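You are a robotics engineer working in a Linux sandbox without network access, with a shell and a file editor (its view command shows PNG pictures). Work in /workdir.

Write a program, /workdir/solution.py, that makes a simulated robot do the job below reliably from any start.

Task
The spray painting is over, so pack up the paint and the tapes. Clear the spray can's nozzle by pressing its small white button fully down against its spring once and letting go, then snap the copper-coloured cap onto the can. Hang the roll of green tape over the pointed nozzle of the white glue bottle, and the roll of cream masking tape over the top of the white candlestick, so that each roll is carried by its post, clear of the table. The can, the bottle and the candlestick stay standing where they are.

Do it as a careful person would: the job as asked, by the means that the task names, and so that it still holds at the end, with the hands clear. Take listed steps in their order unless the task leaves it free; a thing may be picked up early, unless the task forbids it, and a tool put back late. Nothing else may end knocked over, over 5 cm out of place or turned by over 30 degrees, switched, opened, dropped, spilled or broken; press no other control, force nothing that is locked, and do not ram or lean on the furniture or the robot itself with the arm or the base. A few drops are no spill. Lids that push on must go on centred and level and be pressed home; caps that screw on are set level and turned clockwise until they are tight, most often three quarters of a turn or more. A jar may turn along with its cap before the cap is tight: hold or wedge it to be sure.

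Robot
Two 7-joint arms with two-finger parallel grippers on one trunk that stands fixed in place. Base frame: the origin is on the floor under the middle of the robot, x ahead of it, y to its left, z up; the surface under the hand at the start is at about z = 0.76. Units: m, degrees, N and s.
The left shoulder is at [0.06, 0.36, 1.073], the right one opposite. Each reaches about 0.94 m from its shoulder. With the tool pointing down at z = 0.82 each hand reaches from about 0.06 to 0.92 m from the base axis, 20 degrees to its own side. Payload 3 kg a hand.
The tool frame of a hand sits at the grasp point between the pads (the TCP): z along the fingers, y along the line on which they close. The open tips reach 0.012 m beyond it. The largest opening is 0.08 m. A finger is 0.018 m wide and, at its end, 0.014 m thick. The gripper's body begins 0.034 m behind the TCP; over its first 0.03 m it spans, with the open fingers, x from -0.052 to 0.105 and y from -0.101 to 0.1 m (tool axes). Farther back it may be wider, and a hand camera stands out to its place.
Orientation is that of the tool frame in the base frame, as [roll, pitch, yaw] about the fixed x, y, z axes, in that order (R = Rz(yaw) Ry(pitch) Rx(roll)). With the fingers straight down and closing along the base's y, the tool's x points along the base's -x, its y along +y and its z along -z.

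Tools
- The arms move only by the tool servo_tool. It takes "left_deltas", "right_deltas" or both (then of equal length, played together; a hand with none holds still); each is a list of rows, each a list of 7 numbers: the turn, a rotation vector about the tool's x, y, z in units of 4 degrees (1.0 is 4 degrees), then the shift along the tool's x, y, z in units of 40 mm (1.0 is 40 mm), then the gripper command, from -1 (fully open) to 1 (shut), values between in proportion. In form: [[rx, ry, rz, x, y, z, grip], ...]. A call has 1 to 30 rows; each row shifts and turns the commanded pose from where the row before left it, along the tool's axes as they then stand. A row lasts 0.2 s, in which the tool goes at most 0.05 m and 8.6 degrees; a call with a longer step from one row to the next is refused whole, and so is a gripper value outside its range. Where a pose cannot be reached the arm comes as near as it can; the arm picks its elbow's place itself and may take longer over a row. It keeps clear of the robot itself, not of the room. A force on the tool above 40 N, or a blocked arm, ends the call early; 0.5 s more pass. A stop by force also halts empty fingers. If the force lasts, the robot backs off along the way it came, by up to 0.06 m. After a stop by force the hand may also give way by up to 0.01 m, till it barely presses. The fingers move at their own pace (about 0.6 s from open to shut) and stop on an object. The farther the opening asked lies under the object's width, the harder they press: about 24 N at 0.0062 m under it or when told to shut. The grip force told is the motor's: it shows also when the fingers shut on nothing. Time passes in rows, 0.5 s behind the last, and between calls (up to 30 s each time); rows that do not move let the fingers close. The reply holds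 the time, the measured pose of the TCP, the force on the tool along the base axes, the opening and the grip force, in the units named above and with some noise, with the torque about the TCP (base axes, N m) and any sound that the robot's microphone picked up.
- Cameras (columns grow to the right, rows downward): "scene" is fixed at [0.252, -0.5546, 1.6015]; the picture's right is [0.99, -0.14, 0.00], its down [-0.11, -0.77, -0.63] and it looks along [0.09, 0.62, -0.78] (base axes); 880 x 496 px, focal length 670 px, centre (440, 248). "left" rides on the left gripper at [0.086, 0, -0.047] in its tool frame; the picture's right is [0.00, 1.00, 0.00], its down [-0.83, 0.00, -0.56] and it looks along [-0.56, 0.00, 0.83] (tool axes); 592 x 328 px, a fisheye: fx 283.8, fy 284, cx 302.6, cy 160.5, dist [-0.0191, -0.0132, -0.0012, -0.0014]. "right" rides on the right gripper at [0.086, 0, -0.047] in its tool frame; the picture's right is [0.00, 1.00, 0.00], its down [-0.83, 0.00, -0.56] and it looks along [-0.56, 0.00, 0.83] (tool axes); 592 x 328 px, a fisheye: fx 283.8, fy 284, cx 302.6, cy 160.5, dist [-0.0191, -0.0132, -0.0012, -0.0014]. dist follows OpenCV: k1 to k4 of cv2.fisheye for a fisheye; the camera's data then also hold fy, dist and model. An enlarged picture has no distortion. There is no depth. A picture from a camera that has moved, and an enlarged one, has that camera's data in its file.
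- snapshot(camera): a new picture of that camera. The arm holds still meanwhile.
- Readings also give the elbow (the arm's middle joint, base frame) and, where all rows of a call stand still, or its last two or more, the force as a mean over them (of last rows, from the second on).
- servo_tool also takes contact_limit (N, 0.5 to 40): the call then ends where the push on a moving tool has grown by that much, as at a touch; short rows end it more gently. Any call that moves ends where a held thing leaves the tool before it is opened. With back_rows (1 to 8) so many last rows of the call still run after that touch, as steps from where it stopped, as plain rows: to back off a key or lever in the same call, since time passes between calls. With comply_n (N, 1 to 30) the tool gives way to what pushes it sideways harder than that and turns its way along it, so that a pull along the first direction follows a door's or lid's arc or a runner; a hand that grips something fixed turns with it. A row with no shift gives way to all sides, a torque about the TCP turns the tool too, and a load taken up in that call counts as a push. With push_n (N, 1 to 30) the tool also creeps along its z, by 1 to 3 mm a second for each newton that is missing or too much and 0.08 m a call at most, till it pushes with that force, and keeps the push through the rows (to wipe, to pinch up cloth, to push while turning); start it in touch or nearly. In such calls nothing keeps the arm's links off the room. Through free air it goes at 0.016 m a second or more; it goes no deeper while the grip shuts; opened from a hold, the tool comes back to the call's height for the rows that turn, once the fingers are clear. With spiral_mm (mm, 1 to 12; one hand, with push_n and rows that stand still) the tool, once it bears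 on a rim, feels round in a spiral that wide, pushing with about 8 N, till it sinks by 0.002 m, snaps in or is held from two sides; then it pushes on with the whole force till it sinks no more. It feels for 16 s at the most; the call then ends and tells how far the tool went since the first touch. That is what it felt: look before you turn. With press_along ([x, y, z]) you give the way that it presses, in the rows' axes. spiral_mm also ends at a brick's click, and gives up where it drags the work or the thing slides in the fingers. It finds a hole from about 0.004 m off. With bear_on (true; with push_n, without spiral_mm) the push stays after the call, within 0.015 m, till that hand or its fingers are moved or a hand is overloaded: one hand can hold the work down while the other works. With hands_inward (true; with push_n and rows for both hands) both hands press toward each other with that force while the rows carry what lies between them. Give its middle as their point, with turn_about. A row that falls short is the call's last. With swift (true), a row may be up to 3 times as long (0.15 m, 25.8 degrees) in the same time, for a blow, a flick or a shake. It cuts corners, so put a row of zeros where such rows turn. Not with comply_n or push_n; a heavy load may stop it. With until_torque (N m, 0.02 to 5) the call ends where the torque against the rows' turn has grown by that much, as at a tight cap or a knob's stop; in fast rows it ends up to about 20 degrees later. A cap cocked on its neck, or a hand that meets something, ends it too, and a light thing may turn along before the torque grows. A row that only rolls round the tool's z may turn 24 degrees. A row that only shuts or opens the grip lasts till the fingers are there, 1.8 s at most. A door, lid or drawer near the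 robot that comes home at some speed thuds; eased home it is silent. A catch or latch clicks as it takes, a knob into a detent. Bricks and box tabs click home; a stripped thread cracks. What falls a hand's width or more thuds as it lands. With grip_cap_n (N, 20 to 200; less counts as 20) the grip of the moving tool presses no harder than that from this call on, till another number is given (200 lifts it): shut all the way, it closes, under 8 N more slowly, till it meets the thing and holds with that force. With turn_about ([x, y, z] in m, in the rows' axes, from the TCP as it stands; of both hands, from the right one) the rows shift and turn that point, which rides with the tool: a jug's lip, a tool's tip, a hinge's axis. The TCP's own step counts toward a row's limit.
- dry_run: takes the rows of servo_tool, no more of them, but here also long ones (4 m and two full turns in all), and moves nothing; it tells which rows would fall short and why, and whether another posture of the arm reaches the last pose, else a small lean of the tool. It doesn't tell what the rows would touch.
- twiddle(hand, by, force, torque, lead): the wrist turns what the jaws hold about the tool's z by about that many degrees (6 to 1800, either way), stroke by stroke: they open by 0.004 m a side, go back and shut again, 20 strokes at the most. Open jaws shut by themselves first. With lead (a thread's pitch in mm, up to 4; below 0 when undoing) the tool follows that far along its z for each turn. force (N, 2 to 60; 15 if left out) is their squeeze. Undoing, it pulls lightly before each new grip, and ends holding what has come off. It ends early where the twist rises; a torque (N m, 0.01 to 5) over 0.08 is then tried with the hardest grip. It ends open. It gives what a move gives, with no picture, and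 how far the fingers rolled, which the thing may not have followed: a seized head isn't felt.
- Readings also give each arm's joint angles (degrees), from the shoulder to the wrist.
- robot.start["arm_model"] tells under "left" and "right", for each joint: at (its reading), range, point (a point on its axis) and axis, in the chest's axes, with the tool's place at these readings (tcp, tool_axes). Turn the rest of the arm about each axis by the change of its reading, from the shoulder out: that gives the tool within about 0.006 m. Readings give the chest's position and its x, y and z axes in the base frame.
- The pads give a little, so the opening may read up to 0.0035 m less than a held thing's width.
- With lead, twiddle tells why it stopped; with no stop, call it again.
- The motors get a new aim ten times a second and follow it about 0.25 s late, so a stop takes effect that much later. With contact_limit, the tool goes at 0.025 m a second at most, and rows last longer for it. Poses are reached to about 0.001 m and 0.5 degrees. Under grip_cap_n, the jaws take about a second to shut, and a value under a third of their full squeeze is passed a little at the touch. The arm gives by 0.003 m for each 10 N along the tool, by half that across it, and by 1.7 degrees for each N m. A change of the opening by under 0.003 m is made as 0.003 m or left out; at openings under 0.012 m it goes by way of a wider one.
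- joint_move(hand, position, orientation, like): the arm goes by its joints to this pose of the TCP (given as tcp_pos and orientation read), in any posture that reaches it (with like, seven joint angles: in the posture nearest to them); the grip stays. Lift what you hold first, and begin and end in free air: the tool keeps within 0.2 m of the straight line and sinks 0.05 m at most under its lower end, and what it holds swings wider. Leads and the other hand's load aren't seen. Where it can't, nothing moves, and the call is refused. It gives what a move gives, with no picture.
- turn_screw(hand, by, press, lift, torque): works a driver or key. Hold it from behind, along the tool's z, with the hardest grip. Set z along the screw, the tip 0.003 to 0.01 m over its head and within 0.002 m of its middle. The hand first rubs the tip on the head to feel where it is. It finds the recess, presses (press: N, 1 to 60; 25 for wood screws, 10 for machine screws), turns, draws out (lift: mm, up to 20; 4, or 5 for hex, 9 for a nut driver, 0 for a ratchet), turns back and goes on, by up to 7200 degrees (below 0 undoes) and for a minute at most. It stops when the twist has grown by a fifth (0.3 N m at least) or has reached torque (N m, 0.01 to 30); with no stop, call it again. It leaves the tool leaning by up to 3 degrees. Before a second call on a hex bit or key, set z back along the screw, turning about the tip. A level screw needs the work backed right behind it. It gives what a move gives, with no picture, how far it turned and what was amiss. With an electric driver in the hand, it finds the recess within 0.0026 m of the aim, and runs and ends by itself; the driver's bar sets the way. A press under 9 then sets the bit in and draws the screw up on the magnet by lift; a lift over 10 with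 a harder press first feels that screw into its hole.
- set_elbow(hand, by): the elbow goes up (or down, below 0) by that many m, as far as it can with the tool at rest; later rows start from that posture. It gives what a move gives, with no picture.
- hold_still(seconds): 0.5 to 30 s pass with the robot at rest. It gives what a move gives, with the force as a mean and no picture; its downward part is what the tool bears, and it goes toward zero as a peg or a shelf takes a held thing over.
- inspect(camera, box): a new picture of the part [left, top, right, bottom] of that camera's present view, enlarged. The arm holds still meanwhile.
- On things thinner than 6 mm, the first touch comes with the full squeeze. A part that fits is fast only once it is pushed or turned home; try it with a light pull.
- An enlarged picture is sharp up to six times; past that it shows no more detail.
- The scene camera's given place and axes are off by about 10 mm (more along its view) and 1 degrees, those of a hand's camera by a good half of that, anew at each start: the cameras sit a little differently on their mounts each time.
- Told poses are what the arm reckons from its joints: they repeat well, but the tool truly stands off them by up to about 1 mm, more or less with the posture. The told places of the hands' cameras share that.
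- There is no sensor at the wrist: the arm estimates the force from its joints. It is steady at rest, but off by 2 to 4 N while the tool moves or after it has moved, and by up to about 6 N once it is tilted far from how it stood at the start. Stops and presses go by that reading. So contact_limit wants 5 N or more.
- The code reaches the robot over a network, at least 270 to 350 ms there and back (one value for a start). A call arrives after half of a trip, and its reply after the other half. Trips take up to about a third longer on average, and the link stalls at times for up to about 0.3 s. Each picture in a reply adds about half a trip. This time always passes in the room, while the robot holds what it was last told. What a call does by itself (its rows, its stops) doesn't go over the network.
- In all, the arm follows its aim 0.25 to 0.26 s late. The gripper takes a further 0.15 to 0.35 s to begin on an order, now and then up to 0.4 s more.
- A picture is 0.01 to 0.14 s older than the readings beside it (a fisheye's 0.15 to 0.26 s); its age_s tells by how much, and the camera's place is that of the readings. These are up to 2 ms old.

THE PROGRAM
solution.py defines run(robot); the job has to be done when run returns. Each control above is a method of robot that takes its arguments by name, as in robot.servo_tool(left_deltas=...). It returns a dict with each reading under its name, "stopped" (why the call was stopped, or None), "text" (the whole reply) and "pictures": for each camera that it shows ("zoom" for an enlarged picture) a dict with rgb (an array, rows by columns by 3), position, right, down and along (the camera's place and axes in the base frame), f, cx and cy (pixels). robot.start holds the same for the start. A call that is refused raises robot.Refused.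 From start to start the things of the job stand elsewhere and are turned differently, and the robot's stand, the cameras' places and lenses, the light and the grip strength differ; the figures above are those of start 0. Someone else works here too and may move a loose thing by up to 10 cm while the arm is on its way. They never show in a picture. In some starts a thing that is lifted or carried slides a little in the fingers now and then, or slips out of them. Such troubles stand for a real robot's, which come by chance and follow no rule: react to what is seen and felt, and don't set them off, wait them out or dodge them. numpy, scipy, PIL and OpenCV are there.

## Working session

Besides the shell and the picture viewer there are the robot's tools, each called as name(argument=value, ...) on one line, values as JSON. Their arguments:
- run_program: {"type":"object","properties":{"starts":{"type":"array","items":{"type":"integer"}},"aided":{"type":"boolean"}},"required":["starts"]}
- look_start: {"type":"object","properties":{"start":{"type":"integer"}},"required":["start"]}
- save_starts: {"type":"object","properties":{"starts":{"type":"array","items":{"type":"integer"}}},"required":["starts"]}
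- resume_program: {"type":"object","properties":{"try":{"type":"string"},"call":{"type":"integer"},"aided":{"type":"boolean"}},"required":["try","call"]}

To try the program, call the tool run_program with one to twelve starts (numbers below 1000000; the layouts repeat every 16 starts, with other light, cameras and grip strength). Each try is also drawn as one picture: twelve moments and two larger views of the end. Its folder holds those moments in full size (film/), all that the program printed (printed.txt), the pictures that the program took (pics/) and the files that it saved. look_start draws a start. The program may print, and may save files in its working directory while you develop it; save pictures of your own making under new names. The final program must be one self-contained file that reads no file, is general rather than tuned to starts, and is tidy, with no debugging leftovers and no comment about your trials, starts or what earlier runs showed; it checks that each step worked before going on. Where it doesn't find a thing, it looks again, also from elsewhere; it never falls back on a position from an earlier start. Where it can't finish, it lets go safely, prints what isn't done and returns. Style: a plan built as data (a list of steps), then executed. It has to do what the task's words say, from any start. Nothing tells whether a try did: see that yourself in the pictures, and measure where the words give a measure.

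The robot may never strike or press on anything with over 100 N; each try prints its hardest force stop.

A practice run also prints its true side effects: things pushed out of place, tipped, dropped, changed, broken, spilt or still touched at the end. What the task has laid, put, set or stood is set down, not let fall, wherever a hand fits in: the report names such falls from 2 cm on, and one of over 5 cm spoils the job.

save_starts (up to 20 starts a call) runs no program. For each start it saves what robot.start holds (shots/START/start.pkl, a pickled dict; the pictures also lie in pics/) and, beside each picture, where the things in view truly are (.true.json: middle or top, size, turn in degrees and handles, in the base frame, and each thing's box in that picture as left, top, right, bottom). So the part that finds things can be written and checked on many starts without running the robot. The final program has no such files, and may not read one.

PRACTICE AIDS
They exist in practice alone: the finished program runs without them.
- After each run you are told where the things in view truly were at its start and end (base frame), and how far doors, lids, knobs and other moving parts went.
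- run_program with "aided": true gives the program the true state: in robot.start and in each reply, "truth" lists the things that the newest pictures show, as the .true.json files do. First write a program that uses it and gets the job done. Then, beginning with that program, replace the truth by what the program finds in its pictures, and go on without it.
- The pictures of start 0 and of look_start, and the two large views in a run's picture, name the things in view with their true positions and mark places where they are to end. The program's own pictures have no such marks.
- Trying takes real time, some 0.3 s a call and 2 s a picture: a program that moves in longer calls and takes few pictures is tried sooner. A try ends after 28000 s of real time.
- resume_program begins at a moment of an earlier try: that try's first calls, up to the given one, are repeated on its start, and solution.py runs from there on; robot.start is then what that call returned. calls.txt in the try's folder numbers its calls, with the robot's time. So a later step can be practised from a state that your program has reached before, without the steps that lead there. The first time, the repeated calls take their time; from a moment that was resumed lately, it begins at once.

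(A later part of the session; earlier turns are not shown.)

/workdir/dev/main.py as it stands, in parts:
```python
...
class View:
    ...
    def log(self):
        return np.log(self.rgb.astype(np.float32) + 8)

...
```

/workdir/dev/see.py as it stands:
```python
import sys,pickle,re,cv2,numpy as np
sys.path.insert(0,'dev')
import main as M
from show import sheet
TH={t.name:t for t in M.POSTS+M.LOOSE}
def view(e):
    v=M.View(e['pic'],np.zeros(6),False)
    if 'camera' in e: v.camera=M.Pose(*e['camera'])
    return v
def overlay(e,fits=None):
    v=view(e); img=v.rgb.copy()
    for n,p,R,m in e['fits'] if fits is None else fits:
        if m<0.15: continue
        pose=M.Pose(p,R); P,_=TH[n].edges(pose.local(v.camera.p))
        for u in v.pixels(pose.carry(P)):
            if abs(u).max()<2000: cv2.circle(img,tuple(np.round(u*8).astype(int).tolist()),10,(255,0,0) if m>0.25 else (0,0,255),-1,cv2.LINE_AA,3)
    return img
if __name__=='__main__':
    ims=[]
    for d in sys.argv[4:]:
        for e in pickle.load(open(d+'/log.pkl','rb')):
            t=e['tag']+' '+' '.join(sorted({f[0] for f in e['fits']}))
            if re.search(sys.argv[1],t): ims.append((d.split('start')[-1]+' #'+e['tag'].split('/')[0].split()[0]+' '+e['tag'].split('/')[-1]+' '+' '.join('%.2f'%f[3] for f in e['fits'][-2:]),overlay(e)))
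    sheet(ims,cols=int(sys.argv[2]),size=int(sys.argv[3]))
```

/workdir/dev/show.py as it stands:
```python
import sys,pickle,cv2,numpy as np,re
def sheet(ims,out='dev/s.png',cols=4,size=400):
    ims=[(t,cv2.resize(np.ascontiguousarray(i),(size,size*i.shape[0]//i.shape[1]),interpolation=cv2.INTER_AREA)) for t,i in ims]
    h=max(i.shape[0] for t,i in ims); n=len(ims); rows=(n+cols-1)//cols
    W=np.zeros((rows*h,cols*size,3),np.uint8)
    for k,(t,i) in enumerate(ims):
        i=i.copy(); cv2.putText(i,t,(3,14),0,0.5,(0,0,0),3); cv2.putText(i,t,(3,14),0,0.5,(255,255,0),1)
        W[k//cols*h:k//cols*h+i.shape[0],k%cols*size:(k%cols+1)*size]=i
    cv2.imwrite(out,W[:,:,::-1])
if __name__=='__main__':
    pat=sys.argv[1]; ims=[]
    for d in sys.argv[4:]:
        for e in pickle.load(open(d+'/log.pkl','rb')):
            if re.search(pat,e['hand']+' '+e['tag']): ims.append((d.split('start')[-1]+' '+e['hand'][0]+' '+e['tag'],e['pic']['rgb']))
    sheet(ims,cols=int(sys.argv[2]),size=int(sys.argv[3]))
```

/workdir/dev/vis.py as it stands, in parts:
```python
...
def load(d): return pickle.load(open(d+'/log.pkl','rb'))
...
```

```bash
cd /workdir; cut -c1-260 runs/010_start20/dbg.txt | sed -n 150,200p; grep -n "stopped in row 8" runs/010_start20/dbg.txt | head -2; tail -50 runs/010_start20/calls.txt | head -5; cat runs/010_start20/printed.txt | head -40
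```

```text
  431 #89 find_post/survey candlestick: 0.64 at [576.9  96.7 813. ] lean 0 err [-4.1 -2.3  0. ] tilt 0 (0.7s)
  431 #89 find_post/survey copper cap: 0.26 at [531.2 -14.4 777. ] lean 0 err [131.2  -0.4  -4. ] tilt 90 (0.1s)
  431 #89 find_post/survey green tape: 0.58 at [ 494.  -207.3  769.5] lean 0 err [-2.   0.7 -0. ] tilt 0 (0.2s)
  431 #89 find_post/survey masking tape: 0.68 at [486.4 230.6 772. ] lean 0 err [-2.6 -0.4  0. ] tilt 0 (0.2s)
  431 #89 put_on/find_loose green tape: 0.61 at [ 495.1 -208.4  771.1] lean 12 err [-0.9 -0.4  1.6] tilt 0 (1.4s)
  431 #89 put_on/find_loose green tape: 0.58 at [ 494.8 -208.2  771.9] lean 12 err [-1.2 -0.2  2.4] tilt 0 (1.4s)
  445 #92 find_loose/examine green tape: 0.80 at [ 493.9 -207.2  769.8] lean 1 err [-2.1  0.8  0.3] tilt 0 (1.4s)
hang the green tape on the glue bottle: the right arm has no clear way
   448.4 r let_go/set_opening [0.4345, -0.1699, 1.0687] F [1.1, 0.9, -2.3] w 0.0797 0.0 
  calibrate [-0.2 -4.4  7. ] [-0.23, -0.33, 0.06]
  470 #99 find_post/survey spray can: 0.45 at [543.5 -21.8 850.5] lean 0 err [-0.5  0.2  8.5] tilt 0 (0.6s)
  470 #99 find_post/survey glue bottle: 0.45 at [ 620.6 -145.3  847.5] lean 0 err [-0.4 -0.3  0. ] tilt 0 (0.1s)
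  470 #99 find_post/survey candlestick: 0.53 at [579.8  99.5 813. ] lean 0 err [-1.2  0.5  0. ] tilt 0 (0.5s)
  470 #99 find_post/survey copper cap: 0.23 at [399.  -15.1 777. ] lean 0 err [-1.  -1.1 -4. ] tilt 90 (0.1s)
  470 #99 find_post/survey green tape: 0.52 at [ 495.3 -208.4  769.5] lean 0 err [-0.7 -0.4 -0. ] tilt 0 (0.1s)
  470 #99 find_post/survey masking tape: 0.64 at [488.7 231.  772. ] lean 0 err [-0.3  0.   0. ] tilt 0 (0.2s)
  470 #99 put_on/find_loose green tape: 0.52 at [ 495.3 -208.3  769.9] lean 1 err [-0.7 -0.3  0.4] tilt 0 (1.0s)
  470 #99 put_on/find_loose green tape: 0.29 at [ 690.  -400.9  791.6] lean 90 err [ 194.  -192.9   22.1] tilt 0 (0.7s)
  490 #102 find_loose/examine green tape: 0.69 at [ 495.6 -208.3  769.7] lean 1 err [-0.4 -0.3  0.2] tilt 0 (1.1s)
  route put_on/pick left yaw 150 tilt 56 z 1.020 cost 0.27+0.79 q [ 35.  28.  -2.  64.   8. 114.  18.] (0.5s)
   493.1 l pick/set_opening [0.5437, 0.0059, 1.1583] F [0.6, 0.6, 0.8] w 0.0799 0.0 
   498.6 l pick/move [0.5031, -0.1558, 1.044] F [2.9, 2.4, -0.6] w 0.0799 0.1 stopped in row 23 (left hand): the force on the tool passed its limit at 47
hang the green tape on the glue bottle: the arm was stopped on its way
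   499.6 l let_go/set_opening [0.5034, -0.1554, 1.0453] F [2.0, 0.5, -0.6] w 0.0799 0.0 
  523 #109 find_post/survey spray can: 0.45 at [543.8 -21.8 850.5] lean 0 err [-0.2  0.2  8.5] tilt 0 (0.7s)
  523 #109 find_post/survey glue bottle: 0.44 at [ 620.6 -145.   847.5] lean 0 err [-0.4  0.   0. ] tilt 0 (0.1s)
  523 #109 find_post/survey candlestick: 0.53 at [580.   99.4 813. ] lean 0 err [-1.   0.4  0. ] tilt 0 (0.5s)
  523 #109 find_post/survey copper cap: 0.22 at [398.9 -16.  777. ] lean 0 err [-1.1 -2.  -4. ] tilt 90 (0.1s)
  523 #109 find_post/survey green tape: 0.54 at [ 495.4 -208.4  769.5] lean 0 err [-0.6 -0.4 -0. ] tilt 0 (0.1s)
  523 #109 find_post/survey masking tape: 0.65 at [488.8 231.1 772. ] lean 0 err [-0.2  0.1  0. ] tilt 0 (0.2s)
  523 #109 put_on/find_loose green tape: 0.54 at [ 495.3 -208.1  770.2] lean 1 err [-0.7 -0.1  0.7] tilt 0 (0.9s)
  523 #109 put_on/find_loose green tape: 0.28 at [ 692.  -410.5  783.7] lean 90 err [ 196.  -202.5   14.2] tilt 0 (0.7s)
  540 #112 find_loose/examine green tape: 0.75 at [ 495.7 -208.3  770.2] lean 1 err [-0.3 -0.3  0.7] tilt 0 (1.2s)
  route put_on/pick left yaw 120 tilt 55 z 1.020 cost 0.19+0.91 q [ 22.   8. -19.  99.  42.  91.  65.] (0.6s)
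   544.2 l pick/set_opening [0.6028, 0.1874, 1.1733] F [2.2, 0.4, -1.3] w 0.0799 0.1 
   548.9 l pick/move [0.5074, -0.1714, 1.031] F [2.3, 1.8, -1.1] w 0.0799 0.1 stopped in row 12 (right hand): the force on the tool passed its limit at 4
hang the green tape on the glue bottle: the arm was stopped on its way
   550.0 l let_go/set_opening [0.5075, -0.1712, 1.0311] F [2.4, 1.7, -1.1] w 0.0799 0.1 
  571 #119 find_post/survey spray can: 0.44 at [543.6 -21.9 850.5] lean 0 err [-0.4  0.1  8.5] tilt 0 (0.6s)
  571 #119 find_post/survey glue bottle: 0.43 at [ 620.1 -145.1  847.5] lean 0 err [-0.9 -0.1  0. ] tilt 0 (0.1s)
  571 #119 find_post/survey candlestick: 0.52 at [579.8  99.5 813. ] lean 0 err [-1.2  0.5  0. ] tilt 0 (0.5s)
  571 #119 find_post/survey copper cap: 0.24 at [398.8 -15.3 777. ] lean 0 err [-1.2 -1.3 -4. ] tilt 90 (0.1s)
  571 #119 find_post/survey green tape: 0.53 at [ 495.2 -208.2  769.5] lean 0 err [-0.8 -0.2 -0. ] tilt 0 (0.1s)
  571 #119 find_post/survey masking tape: 0.65 at [488.7 231.1 772. ] lean 0 err [-0.3  0.1  0. ] tilt 0 (0.2s)
  571 #119 put_on/find_loose green tape: 0.53 at [ 495.1 -208.   770. ] lean 1 err [-0.9  0.   0.5] tilt 0 (0.9s)
  571 #119 put_on/find_loose green tape: 0.29 at [ 689.4 -402.1  789.4] lean 90 err [ 193.4 -194.1   19.9] tilt 0 (0.7s)
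  588 #122 find_loose/examine green tape: 0.73 at [ 495.6 -208.3  770.3] lean 0 err [-0.4 -0.3  0.8] tilt 0 (1.1s)
  route put_on/pick left yaw 120 tilt 45 z 1.020 cost 0.10+0.55 q [ 66.  19. -73.  98.  55. 101.  58.] (0.6s)
   590.8 l pick/set_opening [0.6025, 0.1901, 1.1721] F [1.8, 0.9, -0.5] w 0.0799 0.1 
   594.4 l pick/move [0.5031, -0.1918, 1.0199] F [2.3, 2.1, -1.1] w 0.0799 0.0 stopped in row 13 (right hand): the force on the tool passed its limit at 5
hang the green tape on the glue bottle: the arm was stopped on its way
144:   414.2 l survey/move [0.4424, -0.1177, 1.1367] F [2.4, 0.1, 2.0] w 0.0799 0.1 stopped in row 8 (right hand): the force on the tool passed its limit at 52
405 795.4 s servo_tool
406 795.7 s inspect
407 798.0 s servo_tool
408 799.7 s servo_tool
409 801.4 s servo_tool
snap the cap onto the can: the copper cap is no longer in the fingers
snap the cap onto the can: the copper cap is no longer where it was seen
snap the cap onto the can: the copper cap is no longer where it was seen
snap the cap onto the can: the copper cap is no longer where it was seen
snap the cap onto the can: the copper cap has to be taken anew
snap the cap onto the can: the copper cap has to be taken anew
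snap the cap onto the can: the right arm has no clear way
snap the cap onto the can: the arm was stopped on its way
FAILED
hang the green tape on the glue bottle: the right arm has no clear way
hang the green tape on the glue bottle: the arm was stopped on its way
hang the green tape on the glue bottle: the arm was stopped on its way
hang the green tape on the glue bottle: the arm was stopped on its way
hang the green tape on the glue bottle: the arm was stopped on its way
hang the green tape on the glue bottle: the arm was stopped on its way
hang the green tape on the glue bottle: the arm was stopped on its way
hang the green tape on the glue bottle: the arm was stopped on its way
FAILED
hang the masking tape on the candlestick: the masking tape is no longer in the fingers
All done.
```

View /workdir/runs/010_start20/film.png

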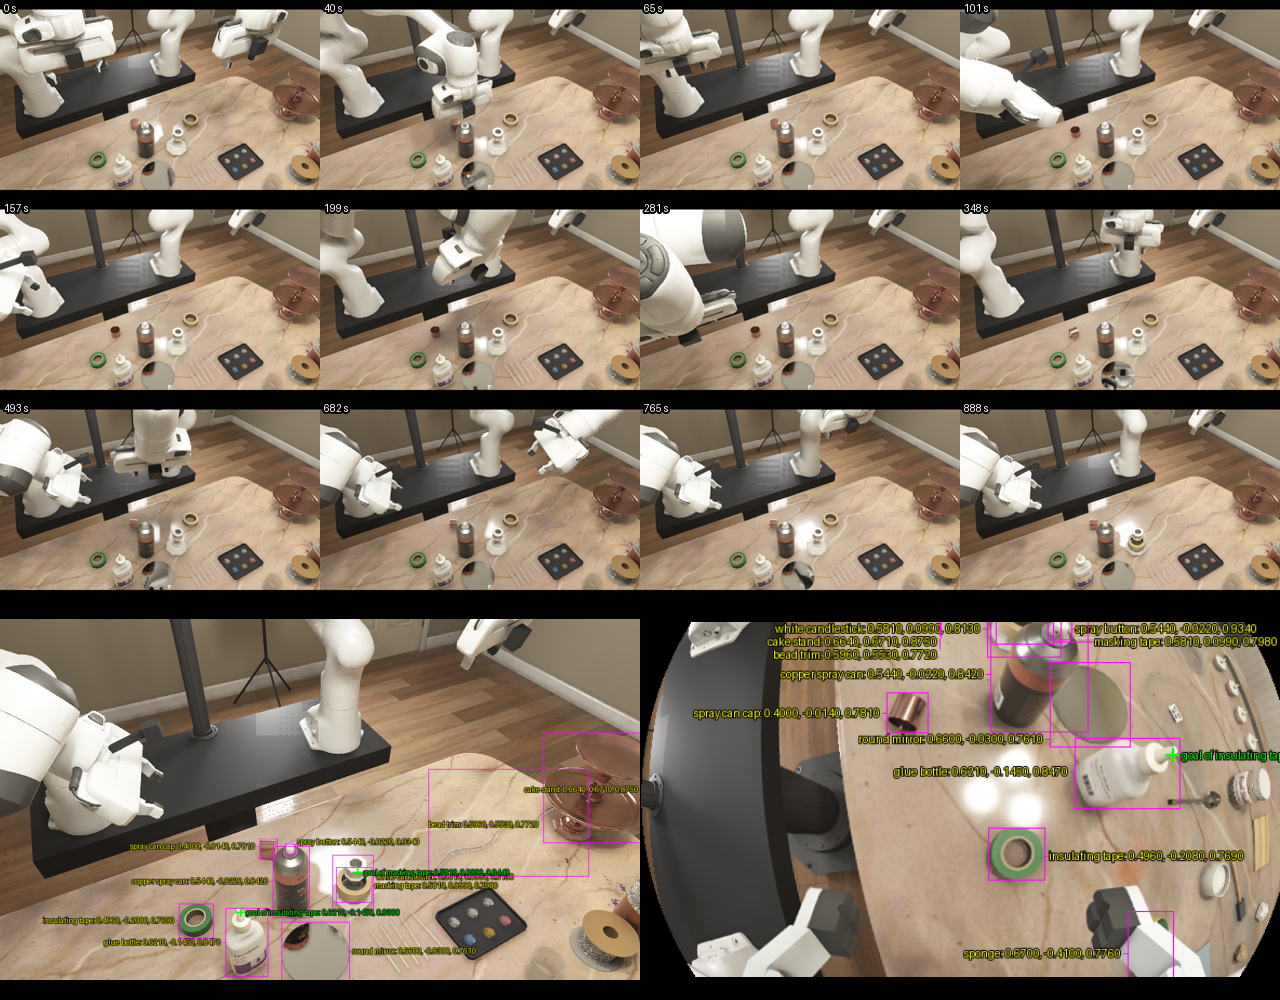

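```bash
cd /workdir; for s in 22; do echo == $s; grep -v "survey \(spray\|glue\|candle\|green\|masking\)" runs/010_start$s/dbg.txt | grep -v "set_opening\|find_loose copper cap: 0.[01]" | cut -c1-170 | sed -n 10,110p; done
```

```text
== 22
   47.2 r press_top/press [0.4563, -0.0501, 0.9499] F [-3.2, -2.8, 30.0] w 0.0 28.2 
   48.6 r press_top/press [0.457, -0.0496, 0.953] F [-0.2, -0.6, 7.6] w 0.0 28.4 
  52 #7 put_on/find_loose copper cap: 0.44 at [349.2  41.6 776.4] lean 1 err [-0.8  1.6 -0.6] tilt 0 (0.7s)
  63 #10 find_loose/examine copper cap: 0.49 at [348.9  41.  777. ] lean 1  (0.8s)
   hollow -2.14 axis [0. 0. 1.]
   hollow 0.00 axis [-0. -0. -1.]
  route put_on/pick right yaw -0 tilt 0 z 1.020 cost 0.03+0.18 q [  7.   6.  -5. 101.  42.  90.  65.] (0.2s)
  70 #11 pick/glance copper cap: 0.40 at [348.8  41.2 777. ] lean 1 err [-1.2  1.2  0. ] tilt 0 (0.1s)
   74.8 r pick/lower [0.349, 0.0423, 0.7835] F [2.4, -0.7, 0.6] w 0.0673 0.1 
  75 #12 pick/glance copper cap: 0.46 at [349.8  41.1 776.6] lean 1 err [-0.2  1.1 -0.4] tilt 0 (0.1s)
  route deliver/carry_to_post right yaw -0 tilt -1 z 0.985 cost 0.00+0.00 q [ 39.  25.  12. 137. -16.  20.  65.] (0.0s)
INJECT drop copper cap at [457. -36. 985.]
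   82.0 r deliver/carry_to_post [0.478, -0.0494, 0.9838] F [0.6, -0.5, -0.3] w 0.08 0.0  heard: thud
snap the cap onto the can: the copper cap is no longer in the fingers
  104 #19 find_post/survey copper cap: 0.24 at [562.6   1.4 777. ] lean 0  (0.1s)
  104 #19 put_on/find_loose copper cap: 0.30 at [559.    1.1 778.6] lean 14  (0.8s)
  122 #22 find_loose/examine copper cap: 0.40 at [561.8   0.8 777.8] lean 6 err [-0.2  0.8 -2.2] tilt 180 (0.8s)
   hollow 1.85 axis [0.1 0.  1. ]
   hollow 0.00 axis [-0.1 -0.  -1. ]
  route put_on/pick right yaw 30 tilt 28 z 1.020 cost 4.66+0.60 q [42. 10.  9. 97. 13. 74. 82.] (0.7s)
  131 #23 pick/glance copper cap: 0.36 at [561.7   1.6 777.8] lean 174 err [-0.3  1.6 -2.2] tilt 180 (0.1s)
   135.4 r pick/lower [0.5639, 0.0025, 0.7833] F [0.5, 0.0, 1.0] w 0.0679 0.1 
  135 #24 pick/glance copper cap: 0.44 at [564.2   2.3 777.5] lean 174 err [ 2.2  2.3 -2.5] tilt 180 (0.1s)
snap the cap onto the can: the copper cap has to be taken anew
  route let_go/put_down right yaw 45 tilt 23 z 0.830 cost 0.09+0.88 q [31. 52.  5. 80. -1. 76.  6.] (1.2s)
   143.7 r put_down/lower [0.5651, 0.0035, 0.7845] F [1.5, 1.3, 1.2] w 0.0409 38.0 stopped in row 7 (right hand): the force on the tool changed by as much as 
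  169 #31 find_post/survey copper cap: 0.28 at [564.2   4.2 777. ] lean 0  (0.1s)
  169 #31 put_on/find_loose copper cap: 0.32 at [563.1   3.  778.2] lean 12  (0.8s)
  184 #34 find_loose/examine copper cap: 0.37 at [563.1   4.3 778.5] lean 8 err [-0.9  1.3 -1.5] tilt 180 (0.8s)
   hollow 1.73 axis [0.1 0.  1. ]
   hollow 0.00 axis [-0.1 -0.  -1. ]
  route put_on/pick right yaw 15 tilt 45 z 1.020 cost 4.59+0.63 q [46. 11.  5. 96. 14. 74. 82.] (0.8s)
  191 #35 pick/glance copper cap: 0.26 at [561.6   5.8 778.5] lean 172 err [-2.4  2.8 -1.5] tilt 180 (0.1s)
   195.8 r pick/lower [0.5646, 0.0065, 0.7841] F [0.8, 1.1, -0.1] w 0.0679 0.1 
  196 #36 pick/glance copper cap: 0.39 at [565.1   4.3 777.1] lean 172 err [ 1.1  1.3 -2.9] tilt 180 (0.1s)
snap the cap onto the can: the copper cap has to be taken anew
  route let_go/put_down right yaw 15 tilt 38 z 0.830 cost 0.07+0.78 q [ 30.  69.   2.  51.  10. 103.  16.] (1.2s)
   203.7 r put_down/lower [0.5674, 0.0043, 0.7867] F [1.2, 0.1, -0.2] w 0.0409 37.9 stopped in row 7 (right hand): the force on the tool changed by as much as 
  235 #43 find_post/survey copper cap: 0.27 at [565.8   6.7 777. ] lean 0  (0.1s)
  235 #43 put_on/find_loose copper cap: 0.32 at [564.5   3.9 781.5] lean 8  (0.7s)
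  250 #46 find_loose/examine copper cap: 0.39 at [564.9   7.2 777.8] lean 7 err [-0.1  1.2 -2.2] tilt 180 (0.8s)
   hollow 1.83 axis [0.1 0.  1. ]
   hollow 0.00 axis [-0.1 -0.  -1. ]
  route put_on/pick right yaw 15 tilt 45 z 1.020 cost 4.54+0.51 q [40. 11. 12. 96. 12. 74. 83.] (0.8s)
  258 #47 pick/glance copper cap: 0.29 at [563.1   8.1 777.8] lean 173 err [-1.9  2.1 -2.2] tilt 180 (0.1s)
   263.0 r pick/lower [0.5658, 0.0093, 0.7841] F [0.1, 1.1, -0.6] w 0.0679 0.1 
  263 #48 pick/glance copper cap: 0.41 at [566.4   6.8 777. ] lean 173 err [ 1.4  0.8 -3. ] tilt 180 (0.1s)
snap the cap onto the can: the copper cap has to be taken anew
  route let_go/put_down right yaw 15 tilt 38 z 0.830 cost 0.07+0.72 q [ 27.  70.   9.  50.   5. 104.  18.] (1.2s)
   268.9 r put_down/move [0.5697, 0.0068, 0.812] F [0.4, 0.4, 4.2] w 0.0 28.8 stopped in row 4 (right hand): the held thing left the tool; the commanded 
  while letting go: the copper cap is no longer in the fingers
  294 #55 find_post/survey copper cap: 0.27 at [560.2  43.3 777. ] lean 0  (0.1s)
  294 #55 put_on/find_loose copper cap: 0.35 at [556.5  41.6 778.8] lean 12  (0.8s)
  311 #58 find_loose/examine copper cap: 0.36 at [557.7  42.7 778.9] lean 3  (0.7s)
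   hollow 1.83 axis [0. 0. 1.]
   hollow 0.00 axis [-0. -0. -1.]
  route put_on/pick right yaw -0 tilt 45 z 1.020 cost 4.57+0.57 q [ 15.  24. -12.  72.   7. 114.   4.] (1.1s)
  319 #59 pick/glance copper cap: 0.41 at [558.   42.  778.9] lean 177 err [-1.   1.  -1.1] tilt 180 (0.1s)
   323.2 r pick/lower [0.5617, 0.0416, 0.7847] F [2.0, 1.1, -0.2] w 0.0679 0.0 
  323 #60 pick/glance copper cap: 0.49 at [559.   42.9 777.8] lean 177 err [-0.   1.9 -2.2] tilt 180 (0.1s)
snap the cap onto the can: the copper cap has to be taken anew
  route let_go/put_down right yaw 60 tilt 43 z 1.020 cost 0.53+0.76 q [32. 68. -1. 54. 22. 99. 27.] (1.1s)
   335.4 r put_down/lower [0.351, 0.0447, 0.7833] F [0.7, 1.0, -0.5] w 0.0405 34.8 stopped in row 7 (right hand): the force on the tool changed by as much as 
  362 #67 find_post/survey copper cap: 0.32 at [345.5  41.7 777. ] lean 0  (0.1s)
  362 #67 put_on/find_loose copper cap: 0.38 at [348.3  41.9 776. ] lean 10  (0.8s)
  381 #70 find_loose/examine copper cap: 0.44 at [346.3  42.3 777. ] lean 3  (0.7s)
   hollow 1.79 axis [-0.1 -0.   1. ]
   hollow 0.00 axis [ 0.1  0.  -1. ]
  route put_on/pick right yaw 60 tilt 56 z 1.020 cost 3.20+0.00 q [ 42. -21. -24. 122.  -1.  98.  20.] (0.2s)
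  389 #71 pick/glance copper cap: 0.29 at [346.3  41.8 777. ] lean 177  (0.1s)
   393.4 r pick/lower [0.3491, 0.046, 0.7832] F [0.4, 0.9, 0.7] w 0.0679 0.0 
  393 #72 pick/glance copper cap: 0.47 at [349.5  42.5 772.2] lean 177  (0.1s)
snap the cap onto the can: the copper cap has to be taken anew
  while letting go: the right arm has no clear way
snap the cap onto the can: the copper cap is not in sight
  while letting go: the right arm has no clear way
  calibrate [-1.1  2.8  1.8] [-0.03, 0.1, 0.05]
  454 #86 find_post/survey copper cap: 0.07 at [ 591.4 -223.5  777. ] lean 0 err [ 135.4  218.5 -369. ] tilt 139 (0.0s)
snap the cap onto the can: the copper cap is not in sight
FAILED snap the cap onto the can
  489 #93 put_on/find_loose green tape: 0.20 at [ 593.5 -349.7  802.7] lean 89 err [ 257.5 -244.7   33.2] tilt 0 (1.1s)
  489 #93 put_on/find_loose green tape: 0.55 at [ 335.  -103.7  769.4] lean 1 err [-1.   1.3 -0.1] tilt 0 (1.2s)
  509 #96 find_loose/examine green tape: 0.76 at [ 335.2 -103.8  770. ] lean 0 err [-0.8  1.2  0.5] tilt 0 (1.1s)
  route put_on/pick right yaw -75 tilt 56 z 1.020 cost 0.12+0.71 q [109.  26. -72.  95.  38.  83.  67.] (0.5s)
  516 #97 pick/glance green tape: 0.76 at [ 335.2 -103.4  770. ] lean 0 err [-0.8  1.6  0.5] tilt 0 (0.1s)
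   521.1 r pick/lower [0.3371, -0.1121, 0.78] F [2.2, -1.3, -1.6] w 0.08 0.1 
  521 #98 pick/glance green tape: 0.85 at [ 335.5 -103.1  770.5] lean 0 err [-0.5  1.9  1. ] tilt 0 (0.1s)
  route deliver/carry_to_post right yaw -75 tilt 55 z 0.975 cost 0.00+0.13 q [ 82.  37. -54. 153. 106.  83.  13.] (0.2s)
   525.6 r deliver/carry_to_post [0.3376, -0.1122, 0.8727] F [1.8, 1.1, -0.6] w 0.0097 0.1 stopped in row 4 (right hand): the held thing left the tool; the commanded 
hang the green tape on the glue bottle: the green tape is no longer in the fingers
  549 #105 find_post/survey copper cap: 0.25 at [587.9  18.9 777. ] lean 0  (0.1s)
  549 #105 put_on/find_loose green tape: 0.26 at [ 609.7 -322.3  795. ] lean 100 err [ 264.7 -231.3   25.5] tilt 0 (1.2s)
  549 #105 put_on/find_loose green tape: 0.56 at [344.7 -89.6 769.6] lean 1 err [-0.3  1.4  0.1] tilt 0 (1.3s)
  566 #108 find_loose/examine green tape: 0.75 at [344.6 -89.6 769.7] lean 0 err [-0.4  1.4  0.2] tilt 0 (1.0s)
  route put_on/pick right yaw -75 tilt 56 z 1.020 cost 0.12+0.49 q [113.  35. -81.  93.  47.  89.  62.] (0.5s)
  573 #109 pick/glance green tape: 0.73 at [344.9 -89.7 769.7] lean 0 err [-0.1  1.3  0.2] tilt 0 (0.1s)
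   577.5 r pick/lower [0.3484, -0.0983, 0.7819] F [1.5, 0.3, -0.9] w 0.0796 0.1 
  578 #110 pick/glance green tape: 0.84 at [344.9 -89.5 770.7] lean 0 err [-0.1  1.5  1.2] tilt 0 (0.1s)
  route deliver/carry_to_post right yaw -75 tilt 55 z 0.977 cost 0.00+0.52 q [ 82.  37. -54. 150. 106.  83.  14.] (0.5s)
  585 #111 deliver/measure_grip green tape: 0.81 at [ 578.7 -178.4  964.4] lean 1 err [-0.3  1.6  0.9] tilt 1 (0.4s)
  585 #112 deliver/glance glue bottle: 0.56 at [555.6 -94.8 848.7] lean 0 err [-0.4  1.2  1.2] tilt 0 (0.1s)
```

```bash
cd /workdir; for s in 19 23; do echo == $s; grep -v "survey \(spray\|glue\|candle\|green\|masking\)" runs/010_start$s/dbg.txt | grep -v "set_opening\|press_top/press" | cut -c1-170 | sed -n 2,36p; done
```

```text
== 19
  20 #6 find_post/survey copper cap: 0.50 at [298.1  39.8 777. ] lean 0  (0.1s)
  route press_button/press_top right yaw -0 tilt 0 z 1.020 cost 0.00+0.00 q [ 11. -26. -15. 138.  33.  62.  88.] (0.0s)
  35 #7 press_top/glance spray can: 0.78 at [407.6  41.5 851.1] lean 0 err [-1.4 -0.5  9.1] tilt 0 (0.1s)
   39.5 r press_top/lower [0.4074, 0.0416, 0.9581] F [-2.8, 0.3, 0.7] w 0.0 21.5 
  53 #7 put_on/find_loose copper cap: 0.50 at [298.2  39.4 777.7] lean 3 err [-1.8 -0.6  0.7] tilt 0 (0.8s)
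  53 #7 put_on/find_loose copper cap: 0.11 at [ 536.9 -211.   785.3] lean 16 err [ 236.9 -251.     8.3] tilt 0 (0.8s)
  65 #10 find_loose/examine copper cap: 0.58 at [298.1  39.7 776.8] lean 1  (0.7s)
   hollow -3.61 axis [ 0. -0.  1.]
   hollow 0.00 axis [-0.  0. -1.]
  route put_on/pick right yaw 45 tilt -8 z 1.020 cost 0.21+0.22 q [  9.   6.  -7. 102.  42.  90.  65.] (0.5s)
  74 #11 pick/glance copper cap: 0.55 at [299.8  40.1 776.8] lean 1 err [-0.2  0.1 -0.2] tilt 0 (0.1s)
   78.2 r pick/lower [0.2986, 0.0396, 0.7825] F [-1.6, 1.1, 1.4] w 0.0677 0.1 
  78 #12 pick/glance copper cap: 0.42 at [302.6  42.6 776.9] lean 1 err [ 2.6  2.6 -0.1] tilt 0 (0.1s)
  route deliver/carry_to_post right yaw -0 tilt -8 z 0.984 cost 0.00+0.00 q [ 50.  22.   4. 145. -29.   6.  38.] (0.0s)
INJECT drop copper cap at [370.  40. 985.]
   85.0 r deliver/carry_to_post [0.4058, 0.0413, 0.9838] F [-1.7, -0.1, 2.4] w 0.0799 0.1  heard: thud
snap the cap onto the can: the copper cap is no longer in the fingers
  106 #19 find_post/survey copper cap: 0.09 at [ 536.4 -215.5  777. ] lean 0  (0.0s)
  106 #19 put_on/find_loose copper cap: 0.11 at [ 536.7 -211.1  784.8] lean 14  (0.7s)
snap the cap onto the can: the copper cap is not in sight
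  calibrate [-2.5  0.5  6.3] [-0.17, 0.38, -0.22]
snap the cap onto the can: the copper cap is not in sight
  169 #33 find_post/survey copper cap: 0.09 at [ 536.3 -216.   777. ] lean 0  (0.0s)
  169 #33 put_on/find_loose copper cap: 0.12 at [ 536.6 -211.2  785. ] lean 16  (0.7s)
snap the cap onto the can: the copper cap is not in sight
snap the cap onto the can: the copper cap is not in sight
  231 #47 find_post/survey copper cap: 0.09 at [ 536.5 -216.2  777. ] lean 0  (0.0s)
  231 #47 put_on/find_loose copper cap: 0.11 at [ 536.9 -212.1  785.3] lean 16  (0.7s)
snap the cap onto the can: the copper cap is not in sight
snap the cap onto the can: the copper cap is not in sight
  292 #61 find_post/survey copper cap: 0.08 at [ 536.6 -216.4  777. ] lean 0  (0.0s)
  292 #61 put_on/find_loose copper cap: 0.11 at [ 536.4 -211.6  786.4] lean 16  (0.7s)
snap the cap onto the can: the copper cap is not in sight
FAILED snap the cap onto the can
  318 #68 find_post/survey copper cap: 0.08 at [ 536.5 -215.1  777. ] lean 0  (0.0s)
== 23
  21 #6 find_post/survey copper cap: 0.52 at [350.5 -58.8 777. ] lean 0  (0.2s)
  route press_button/press_top right yaw -0 tilt 0 z 1.020 cost 0.00+0.00 q [ -1. -26.  -5. 138.  38.  65.  84.] (0.0s)
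  36 #7 press_top/glance spray can: 0.69 at [ 459.7 -158.2  850.4] lean 0 err [-0.3  0.8  8.4] tilt 0 (0.1s)
   40.2 r press_top/lower [0.4597, -0.1589, 0.956] F [-0.6, -1.1, 1.2] w 0.0 26.9 
  53 #7 put_on/find_loose copper cap: 0.52 at [350.5 -58.9 777.1] lean 0 err [0.5 1.1 0.1] tilt 0 (0.7s)
  53 #7 put_on/find_loose copper cap: 0.09 at [ 610.9 -307.7  781.8] lean 88 err [ 260.9 -247.7    4.8] tilt 0 (0.7s)
  53 #7 put_on/find_loose copper cap: 0.58 at [ 471.8 -160.5  759.6] lean 18 err [ 121.8 -100.5  -17.4] tilt 0 (0.4s)
  66 #10 find_loose/examine copper cap: 0.59 at [ 470.7 -161.3  760.4] lean 20  (0.7s)
   hollow -0.14 axis [ 0.1 -0.3  0.9]
   hollow 0.00 axis [-0.1  0.3 -0.9]
snap the cap onto the can: the right arm has no clear way
  calibrate [-4.6 -4.   0.1] [0.2, -0.3, -0.16]
  94 #17 find_post/survey copper cap: 0.53 at [350.1 -58.5 777. ] lean 0  (0.1s)
  94 #17 put_on/find_loose copper cap: 0.55 at [349.9 -58.2 777. ] lean 6  (0.8s)
  94 #17 put_on/find_loose copper cap: 0.12 at [236.  398.6 779.3] lean 93  (0.5s)
  114 #20 find_loose/examine copper cap: 0.60 at [349.3 -59.2 775.7] lean 1  (0.8s)
   hollow -2.83 axis [ 0. -0.  1.]
   hollow 0.00 axis [-0.  0. -1.]
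  route put_on/pick left yaw 0 tilt 0 z 1.020 cost 0.03+0.00 q [ 34. -20. -18. 122.   1.  98.  18.] (0.0s)
  121 #21 pick/glance copper cap: 0.63 at [351.3 -59.7 775.7] lean 1 err [ 1.3  0.3 -1.3] tilt 0 (0.1s)
   125.4 l pick/lower [0.3512, -0.0598, 0.7815] F [0.3, 1.2, -0.2] w 0.068 0.1 
  125 #22 pick/glance copper cap: 0.51 at [354.2 -60.3 776.2] lean 1 err [ 4.2 -0.3 -0.8] tilt 0 (0.1s)
  route deliver/carry_to_post left yaw 0 tilt -1 z 0.984 cost 0.00+0.00 q [ 51.  26.   3. 134.  -5.  21.  59.] (0.0s)
INJECT drop copper cap at [351. -60. 897.]
   131.2 l deliver/carry_to_post [0.3519, -0.0594, 0.9545] F [1.3, 0.8, -0.3] w 0.0801 0.1  heard: thud
snap the cap onto the can: the copper cap is no longer in the fingers
  152 #29 find_post/survey copper cap: 0.51 at [348.8 -57.7 777. ] lean 0  (0.1s)
  152 #29 put_on/find_loose copper cap: 0.53 at [347.9 -58.4 774.8] lean 5  (0.8s)
  152 #29 put_on/find_loose copper cap: 0.14 at [235.3 425.8 778.2] lean 18  (0.5s)
  152 #29 put_on/find_loose copper cap: 0.11 at [ 623.9 -316.7  784.9] lean 91  (0.4s)
  168 #32 find_loose/examine copper cap: 0.52 at [348.9 -58.7 777.4] lean 1  (0.8s)
   hollow -2.72 axis [ 0. -0.  1.]
   hollow 0.00 axis [-0.  0. -1.]
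  route put_on/pick left yaw 0 tilt 0 z 1.020 cost 0.01+0.00 q [ 54. -24. -34. 122.  -4.  98.  24.] (0.0s)
  174 #33 pick/glance copper cap: 0.47 at [349.1 -58.7 777.4] lean 1 err [0.1 0.3 0.4] tilt 0 (0.1s)
```

```bash
cd /workdir; grep -B2 "left the tool" runs/0{09,10}_*/dbg.txt | cut -c1-200 | grep -v "^--" | grep "left the tool\|INJECT" ; echo; grep -il "left the tool\|slip\|lost" runs/00[2-8]*/printed.txt; grep -i "left the tool\|slip\|lost" runs/00[2-8]*/printed.txt | cut -c1-220
```

```text
runs/009_start18/dbg.txt:   130.2 r carry_to_post/move [0.3472, -0.2789, 0.8776] F [-0.2, -0.9, -1.4] w 0.0 26.4 stopped in row 4 (right hand): the held thing left the tool; the commanded 
runs/010_start17/dbg.txt:   78.1 r deliver/carry_to_post [0.4452, -0.0207, 0.9843] F [0.0, 1.1, 0.4] w 0.0218 0.1 stopped in row 11 (right hand): the held thing left the tool; the commanded heard: thu
runs/010_start17/dbg.txt:   338.7 r deliver/carry_to_post [0.4031, -0.1024, 0.973] F [1.0, 2.3, -1.4] w 0.0056 0.0 stopped in row 8 (right hand): the held thing left the tool; the commanded  heard: th
runs/010_start19/dbg.txt:   351.9 r deliver/carry_to_post [0.3132, -0.0977, 0.9123] F [-3.4, 0.9, 1.2] w 0.0 13.1 stopped in row 5 (right hand): the held thing left the tool; the commanded 
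runs/010_start19/dbg.txt:   542.7 l carry_to_post/move [0.4197, 0.2273, 0.8638] F [1.0, -0.9, -0.2] w 0.0426 0.1 stopped in row 4 (left hand): the held thing left the tool; the commanded p
runs/010_start20/dbg.txt:   80.5 r deliver/carry_to_post [0.3981, -0.0109, 0.892] F [-0.6, 2.5, -1.6] w 0.0 11.4 stopped in row 4 (right hand): the held thing left the tool; the commanded 
runs/010_start20/dbg.txt:   799.7 l deliver/carry_to_post [0.4906, 0.2374, 0.8705] F [3.4, 1.6, -0.8] w 0.0095 0.0 stopped in row 4 (left hand): the held thing left the tool; the commanded p
runs/010_start21/dbg.txt:   253.6 r carry_to_post/move [0.4381, -0.2945, 0.901] F [1.8, -1.8, -1.1] w 0.0 21.1 stopped in row 5 (right hand): the held thing left the tool; the commanded 
runs/010_start22/dbg.txt:   268.9 r put_down/move [0.5697, 0.0068, 0.812] F [0.4, 0.4, 4.2] w 0.0 28.8 stopped in row 4 (right hand): the held thing left the tool; the commanded 
runs/010_start22/dbg.txt:   525.6 r deliver/carry_to_post [0.3376, -0.1122, 0.8727] F [1.8, 1.1, -0.6] w 0.0097 0.1 stopped in row 4 (right hand): the held thing left the tool; the commanded 
runs/010_start22/dbg.txt:   668.7 l deliver/carry_to_post [0.3491, 0.2586, 0.8794] F [0.3, 0.4, 5.3] w 0.0 27.3 stopped in row 4 (left hand): the held thing left the tool; the commanded p
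runs/010_start22/dbg.txt:   725.3 l carry_to_post/move [0.3446, 0.2606, 0.869] F [-1.0, 0.2, 4.8] w 0.0198 0.1 stopped in row 4 (left hand): the held thing left the tool; the commanded p
```

View /workdir/runs/010_start19/film.png

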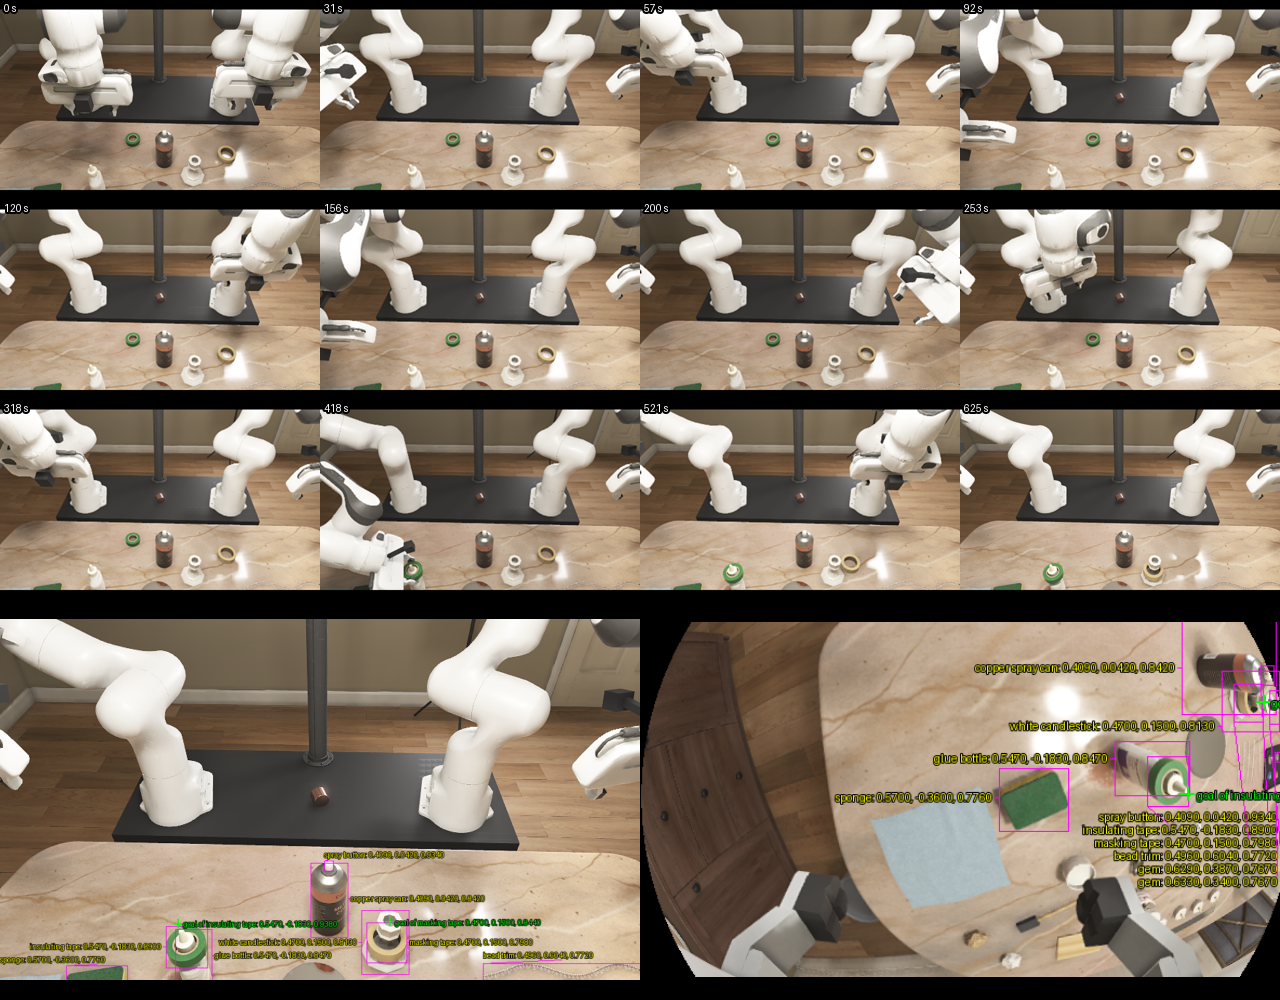

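```bash
cd /workdir; for d in runs/007_* runs/008_*; do echo $d $(grep -ci "left the t\|held thing\|w 0.0 " $d/printed.txt) $(wc -l < $d/printed.txt) $(tail -1 $d/calls.txt); done; grep -h "stopped\|Trace\|Error\|assert" runs/007_*/printed.txt | grep -v "changed by as much" | cut -c1-200 | head -20; grep -n "grip_cap" dev/aided2.py
```

```text
runs/007_start10 0 0 112 163.5 s servo_tool
runs/007_start11 0 0 110 165.8 s servo_tool
runs/007_start12 0 0 119 165.5 s servo_tool
runs/007_start13 0 0 103 149.6 s servo_tool
runs/007_start2 0 0 110 156.4 s servo_tool
runs/007_start3 0 0 123 170.9 s servo_tool
runs/007_start4 0 0 122 177.3 s servo_tool
runs/007_start5 0 0 115 169.0 s servo_tool
runs/007_start6 0 0 109 165.9 s servo_tool
runs/007_start7 0 0 104 154.9 s servo_tool
runs/007_start8 0 0 112 160.1 s servo_tool
runs/007_start9 0 0 111 165.2 s servo_tool
runs/008_start10 0 0 93 155.6 s inspect
runs/008_start12 0 0 93 164.5 s inspect
runs/008_start14 0 0 93 160.7 s inspect
runs/008_start4 0 0 30 50.2 s inspect
132:        a.move(a.cmd[0],w=0,grip_cap_n=40,tag='grip')
```

```bash
cd /workdir; ls runs/007_start10 runs/008_start4; for d in runs/007_* runs/008_*; do echo $d $(grep -ci "left the t" $d/dbg.txt 2>/dev/null); done; grep -h "left the t" runs/00[2-8]_*/*.txt | cut -c1-220; sed -n 105,175p dev/aided2.py
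```

```text
runs/007_start10:
calls.txt
dbg.txt
film
film.png
log.pkl
pics
printed.txt
solution.py

runs/008_start4:
calls.txt
dbg.txt
film
film.png
log.pkl
pics
printed.txt
solution.py
runs/007_start10 0
runs/007_start11 0
runs/007_start12 2
runs/007_start13 1
runs/007_start2 0
runs/007_start3 1
runs/007_start4 1
runs/007_start5 0
runs/007_start6 0
runs/007_start7 1
runs/007_start8 0
runs/007_start9 0
runs/008_start10 0
runs/008_start12 1
runs/008_start14 0
runs/008_start4 0
89.4 right carry at [ 0.4431 -0.2754  1.0207] err [-174.4  141.9    0.7] 0.31 F [0.3, -1.5, 1.9] w 0.0 25.3 stopped in row 4 (right hand): the held thing left the tool; the comma ['heard: thud'] 
126.1 left up at [0.454  0.1794 0.9375] err [ -0.9   1.2 -82.5] 0.17 F [-0.1, 1.6, -3.0] w 0.0 24.7 stopped in row 5 (left hand): the held thing left the tool; the comman [] 
55.2 right up at [ 0.3005 -0.0092  1.0196] err [ 0.5  0.8 -0.4] 0.14 F [0.5, -1.5, -1.0] w 0.031 0.1 stopped in row 7 (right hand): the held thing left the tool; the comma ['heard: thud'] 
80.3 right lift at [ 0.3126 -0.0974  0.8169] err [-0.4  0.1 -0.1] 0.45 F [-1.2, 2.9, -0.5] w 0.048 0.0 stopped in row 3 (right hand): the held thing left the tool; the comma [] 
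133.6 left lift at [0.4903 0.2378 0.8204] err [-0.6 -0.4 -0.6] 0.43 F [0.2, -0.4, -1.5] w 0.0 20.3 stopped in row 3 (left hand): the held thing left the tool; the comman [] 
92.1 right carry at [ 0.4362 -0.344   1.0196] err [-120.3  101.3   -0.4] 71.72 F [0.7, 0.0, -0.9] w 0.0 0.0 stopped in row 14 (right hand): the held thing left the tool; the comm ['heard: thud'] 
91.3 right  at [ 0.3506 -0.0717  0.884 ] err [  0.6  -0.7 -98. ] 0.24 F [1.3, -1.5, 0.2] w 0.0 24.9 stopped in row 4 (right hand): the held thing left the tool; the comma [] 
            for yaw in range(-90,151,15):
                m,G,q=s.trial(fn(s.side*yaw,tilt),obs)
                sc=min(m/15,G/0.03,1)-0.002*abs(yaw-pref)
                if best is None or sc>best[0]: best=(sc,s.side*yaw,tilt,m,G,q)
        print('choose',np.round(best[:5],3),np.round(np.degrees(best[5])))
        return best[1],best[2]
def top(n):
    t=TR[n]; return np.array([*t['centre'][:2],t['foot_top_z'][1] if 'foot_top_z' in t else 0.941])
def show(n): t=TR[n]; print('   ',n,t['centre'],t.get('tilt'),t.get('foot_top_z'))
def fwd(yaw): return -np.array([np.cos(np.radians(yaw)),np.sin(np.radians(yaw)),0])
H=1.02; XY=np.array([1,1,0.])
def pick(a,n,tilts,ahead,zg,pref):
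    for k in range(4):
        c=top(n)
        yaw,tilt=a.choose(lambda y,t:[(c*XY-fwd(y)*ahead+UP*z,ori(y,t)) for z in(H,zg)],tilts,[],pref)
        R=ori(yaw,tilt); o=c*XY-fwd(yaw)*ahead
        def moved(tag,half):
            a.view(tag+' '+n,c,half)
            if np.linalg.norm(c-top(n))>0.002:
                print('MOVED',tag,n,c,top(n)); a.move(a.cmd[0]*XY+UP*H); a.view('seek '+n); return True
        a.move(o+UP*H,R,w=0.08)
        if moved('high',0.08): continue
        a.move(o+UP*(zg+0.06))
        if moved('pre',0.06): continue
        a.move(o+UP*(zg+0.028))
        a.move(o+UP*zg,contact_limit=8,tag='down J')
        if moved('at',0.05): continue
        a.move(a.cmd[0],w=0,grip_cap_n=40,tag='grip')
        a.move(o+UP*(zg+0.04),step=0.015,tag='lift'); a.view('low '+n,a.cmd[0],0.05); show(n)
        if a.st[a.h+'_grip_width']>0.03:
            a.move(o+UP*H,step=0.03,tag='up'); a.view('held '+n,a.cmd[0],0.05); show(n)
            print('in hand',np.round(np.array(TR[n]['centre'])-a.pose()[0],4))
        if a.st[a.h+'_grip_width']>0.03: return yaw,tilt
        print('LOST',n); a.move(o+UP*H,w=0.08); a.view('seek '+n); show(n)
    raise RuntimeError('no pick')
def push(a,force,depth):
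    f0=a.st[a.h+'_contact_force'][2]; p0=a.pose()[0]; z0=a.cmd[0][2]
    while True:
        f=a.st[a.h+'_contact_force'][2]-f0
        if f>force or z0-a.cmd[0][2]>depth or a.st['stopped']: break
        a.move(a.cmd[0]-UP*np.clip((force+1-f)/3000,0.001,0.006)-0.7*(a.pose()[0]-p0)*XY*(f>5),step=0.002,tag='push')
        print('     button',[t['now'] for t in a.st['truth'] if 'button' in t['name']])
def hang(a,ring,post,tilts,ahead,zg,zend):
    yaw,tilt=pick(a,ring,tilts,ahead,zg,75)
    t=top(post)
    yaw,tilt=a.choose(lambda y,tl:[(t*XY-fwd(y)*b+UP*z,ori(y,tl)) for b,z in((0.11,H),(ahead,H),(ahead,zend))],[tilt],[post],75)
    R=ori(yaw,tilt)
    a.move(t*XY-fwd(yaw)*0.11+UP*H,R,step=0.03,tag='carry'); a.view('aside '+post,t,0.05)
    if np.linalg.norm(t-top(post))>0.002: print('MOVED',post,t,top(post))
    t=top(post)
    a.move(t-fwd(yaw)*ahead+UP*0.04,step=0.03,tag='over')
    a.view('over '+ring,a.cmd[0],0.05); show(ring); show(post)
    if a.st[a.h+'_grip_width']<0.03: print('LOST in carry'); a.move(a.cmd[0]*XY+UP*1.1,w=0.08); a.view('seek '+ring); show(ring); return
    off=np.array(TR[ring]['centre'])-a.pose()[0]; print('in hand',np.round(off,4))
    t=top(post)
    a.move(t*XY-off*XY+UP*a.cmd[0][2])
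    a.move(a.cmd[0]*XY+UP*zend,step=0.004,contact_limit=6,tag='thread J')
    a.view('seat '+post,a.cmd[0],0.06); show(ring); show(post)
    a.move(a.cmd[0],w=0.08,tag='open')
    a.move(a.cmd[0]-R[:,2]*0.06,step=0.015)
    a.move(a.cmd[0]*XY+UP*H)
    a.move(t*XY-fwd(yaw)*0.03+UP*H); a.view('done '+post,top(post),0.06); show(ring); show(post)
def run(robot):
    import contextlib
    try:
        with open('dbg.txt','w') as f, contextlib.redirect_stdout(f): job(robot)
    finally: pickle.dump(LOG,open('log.pkl','wb'))
def job(robot):
    L,Rr=Arm(robot,'left'),Arm(robot,'right'); a=Rr
    L.move([0.45,0.42,1.15]); a.survey()
    B='spray button'; C='spray can cap'
```

```bash
cd /workdir; python3 - <<'E'
import sys,pickle,re
sys.path.insert(0,'dev')
from see import *
ims=[]
for s,ids in ((20,[20,21,22,23,56,57,65,66,67,68,69,77,78,79]),(22,[20,21,22,23,24,72])):
    L=pickle.load(open(f'runs/010_start{s}/log.pkl','rb'))
    for i in ids:
        e=L[i]; ims.append((f'{s} #{i} '+' '.join('%.2f'%f[3] for f in e['fits'][-1:]),overlay(e)))
sheet(ims,cols=5,size=300)
E
```

```text
(no output)
```

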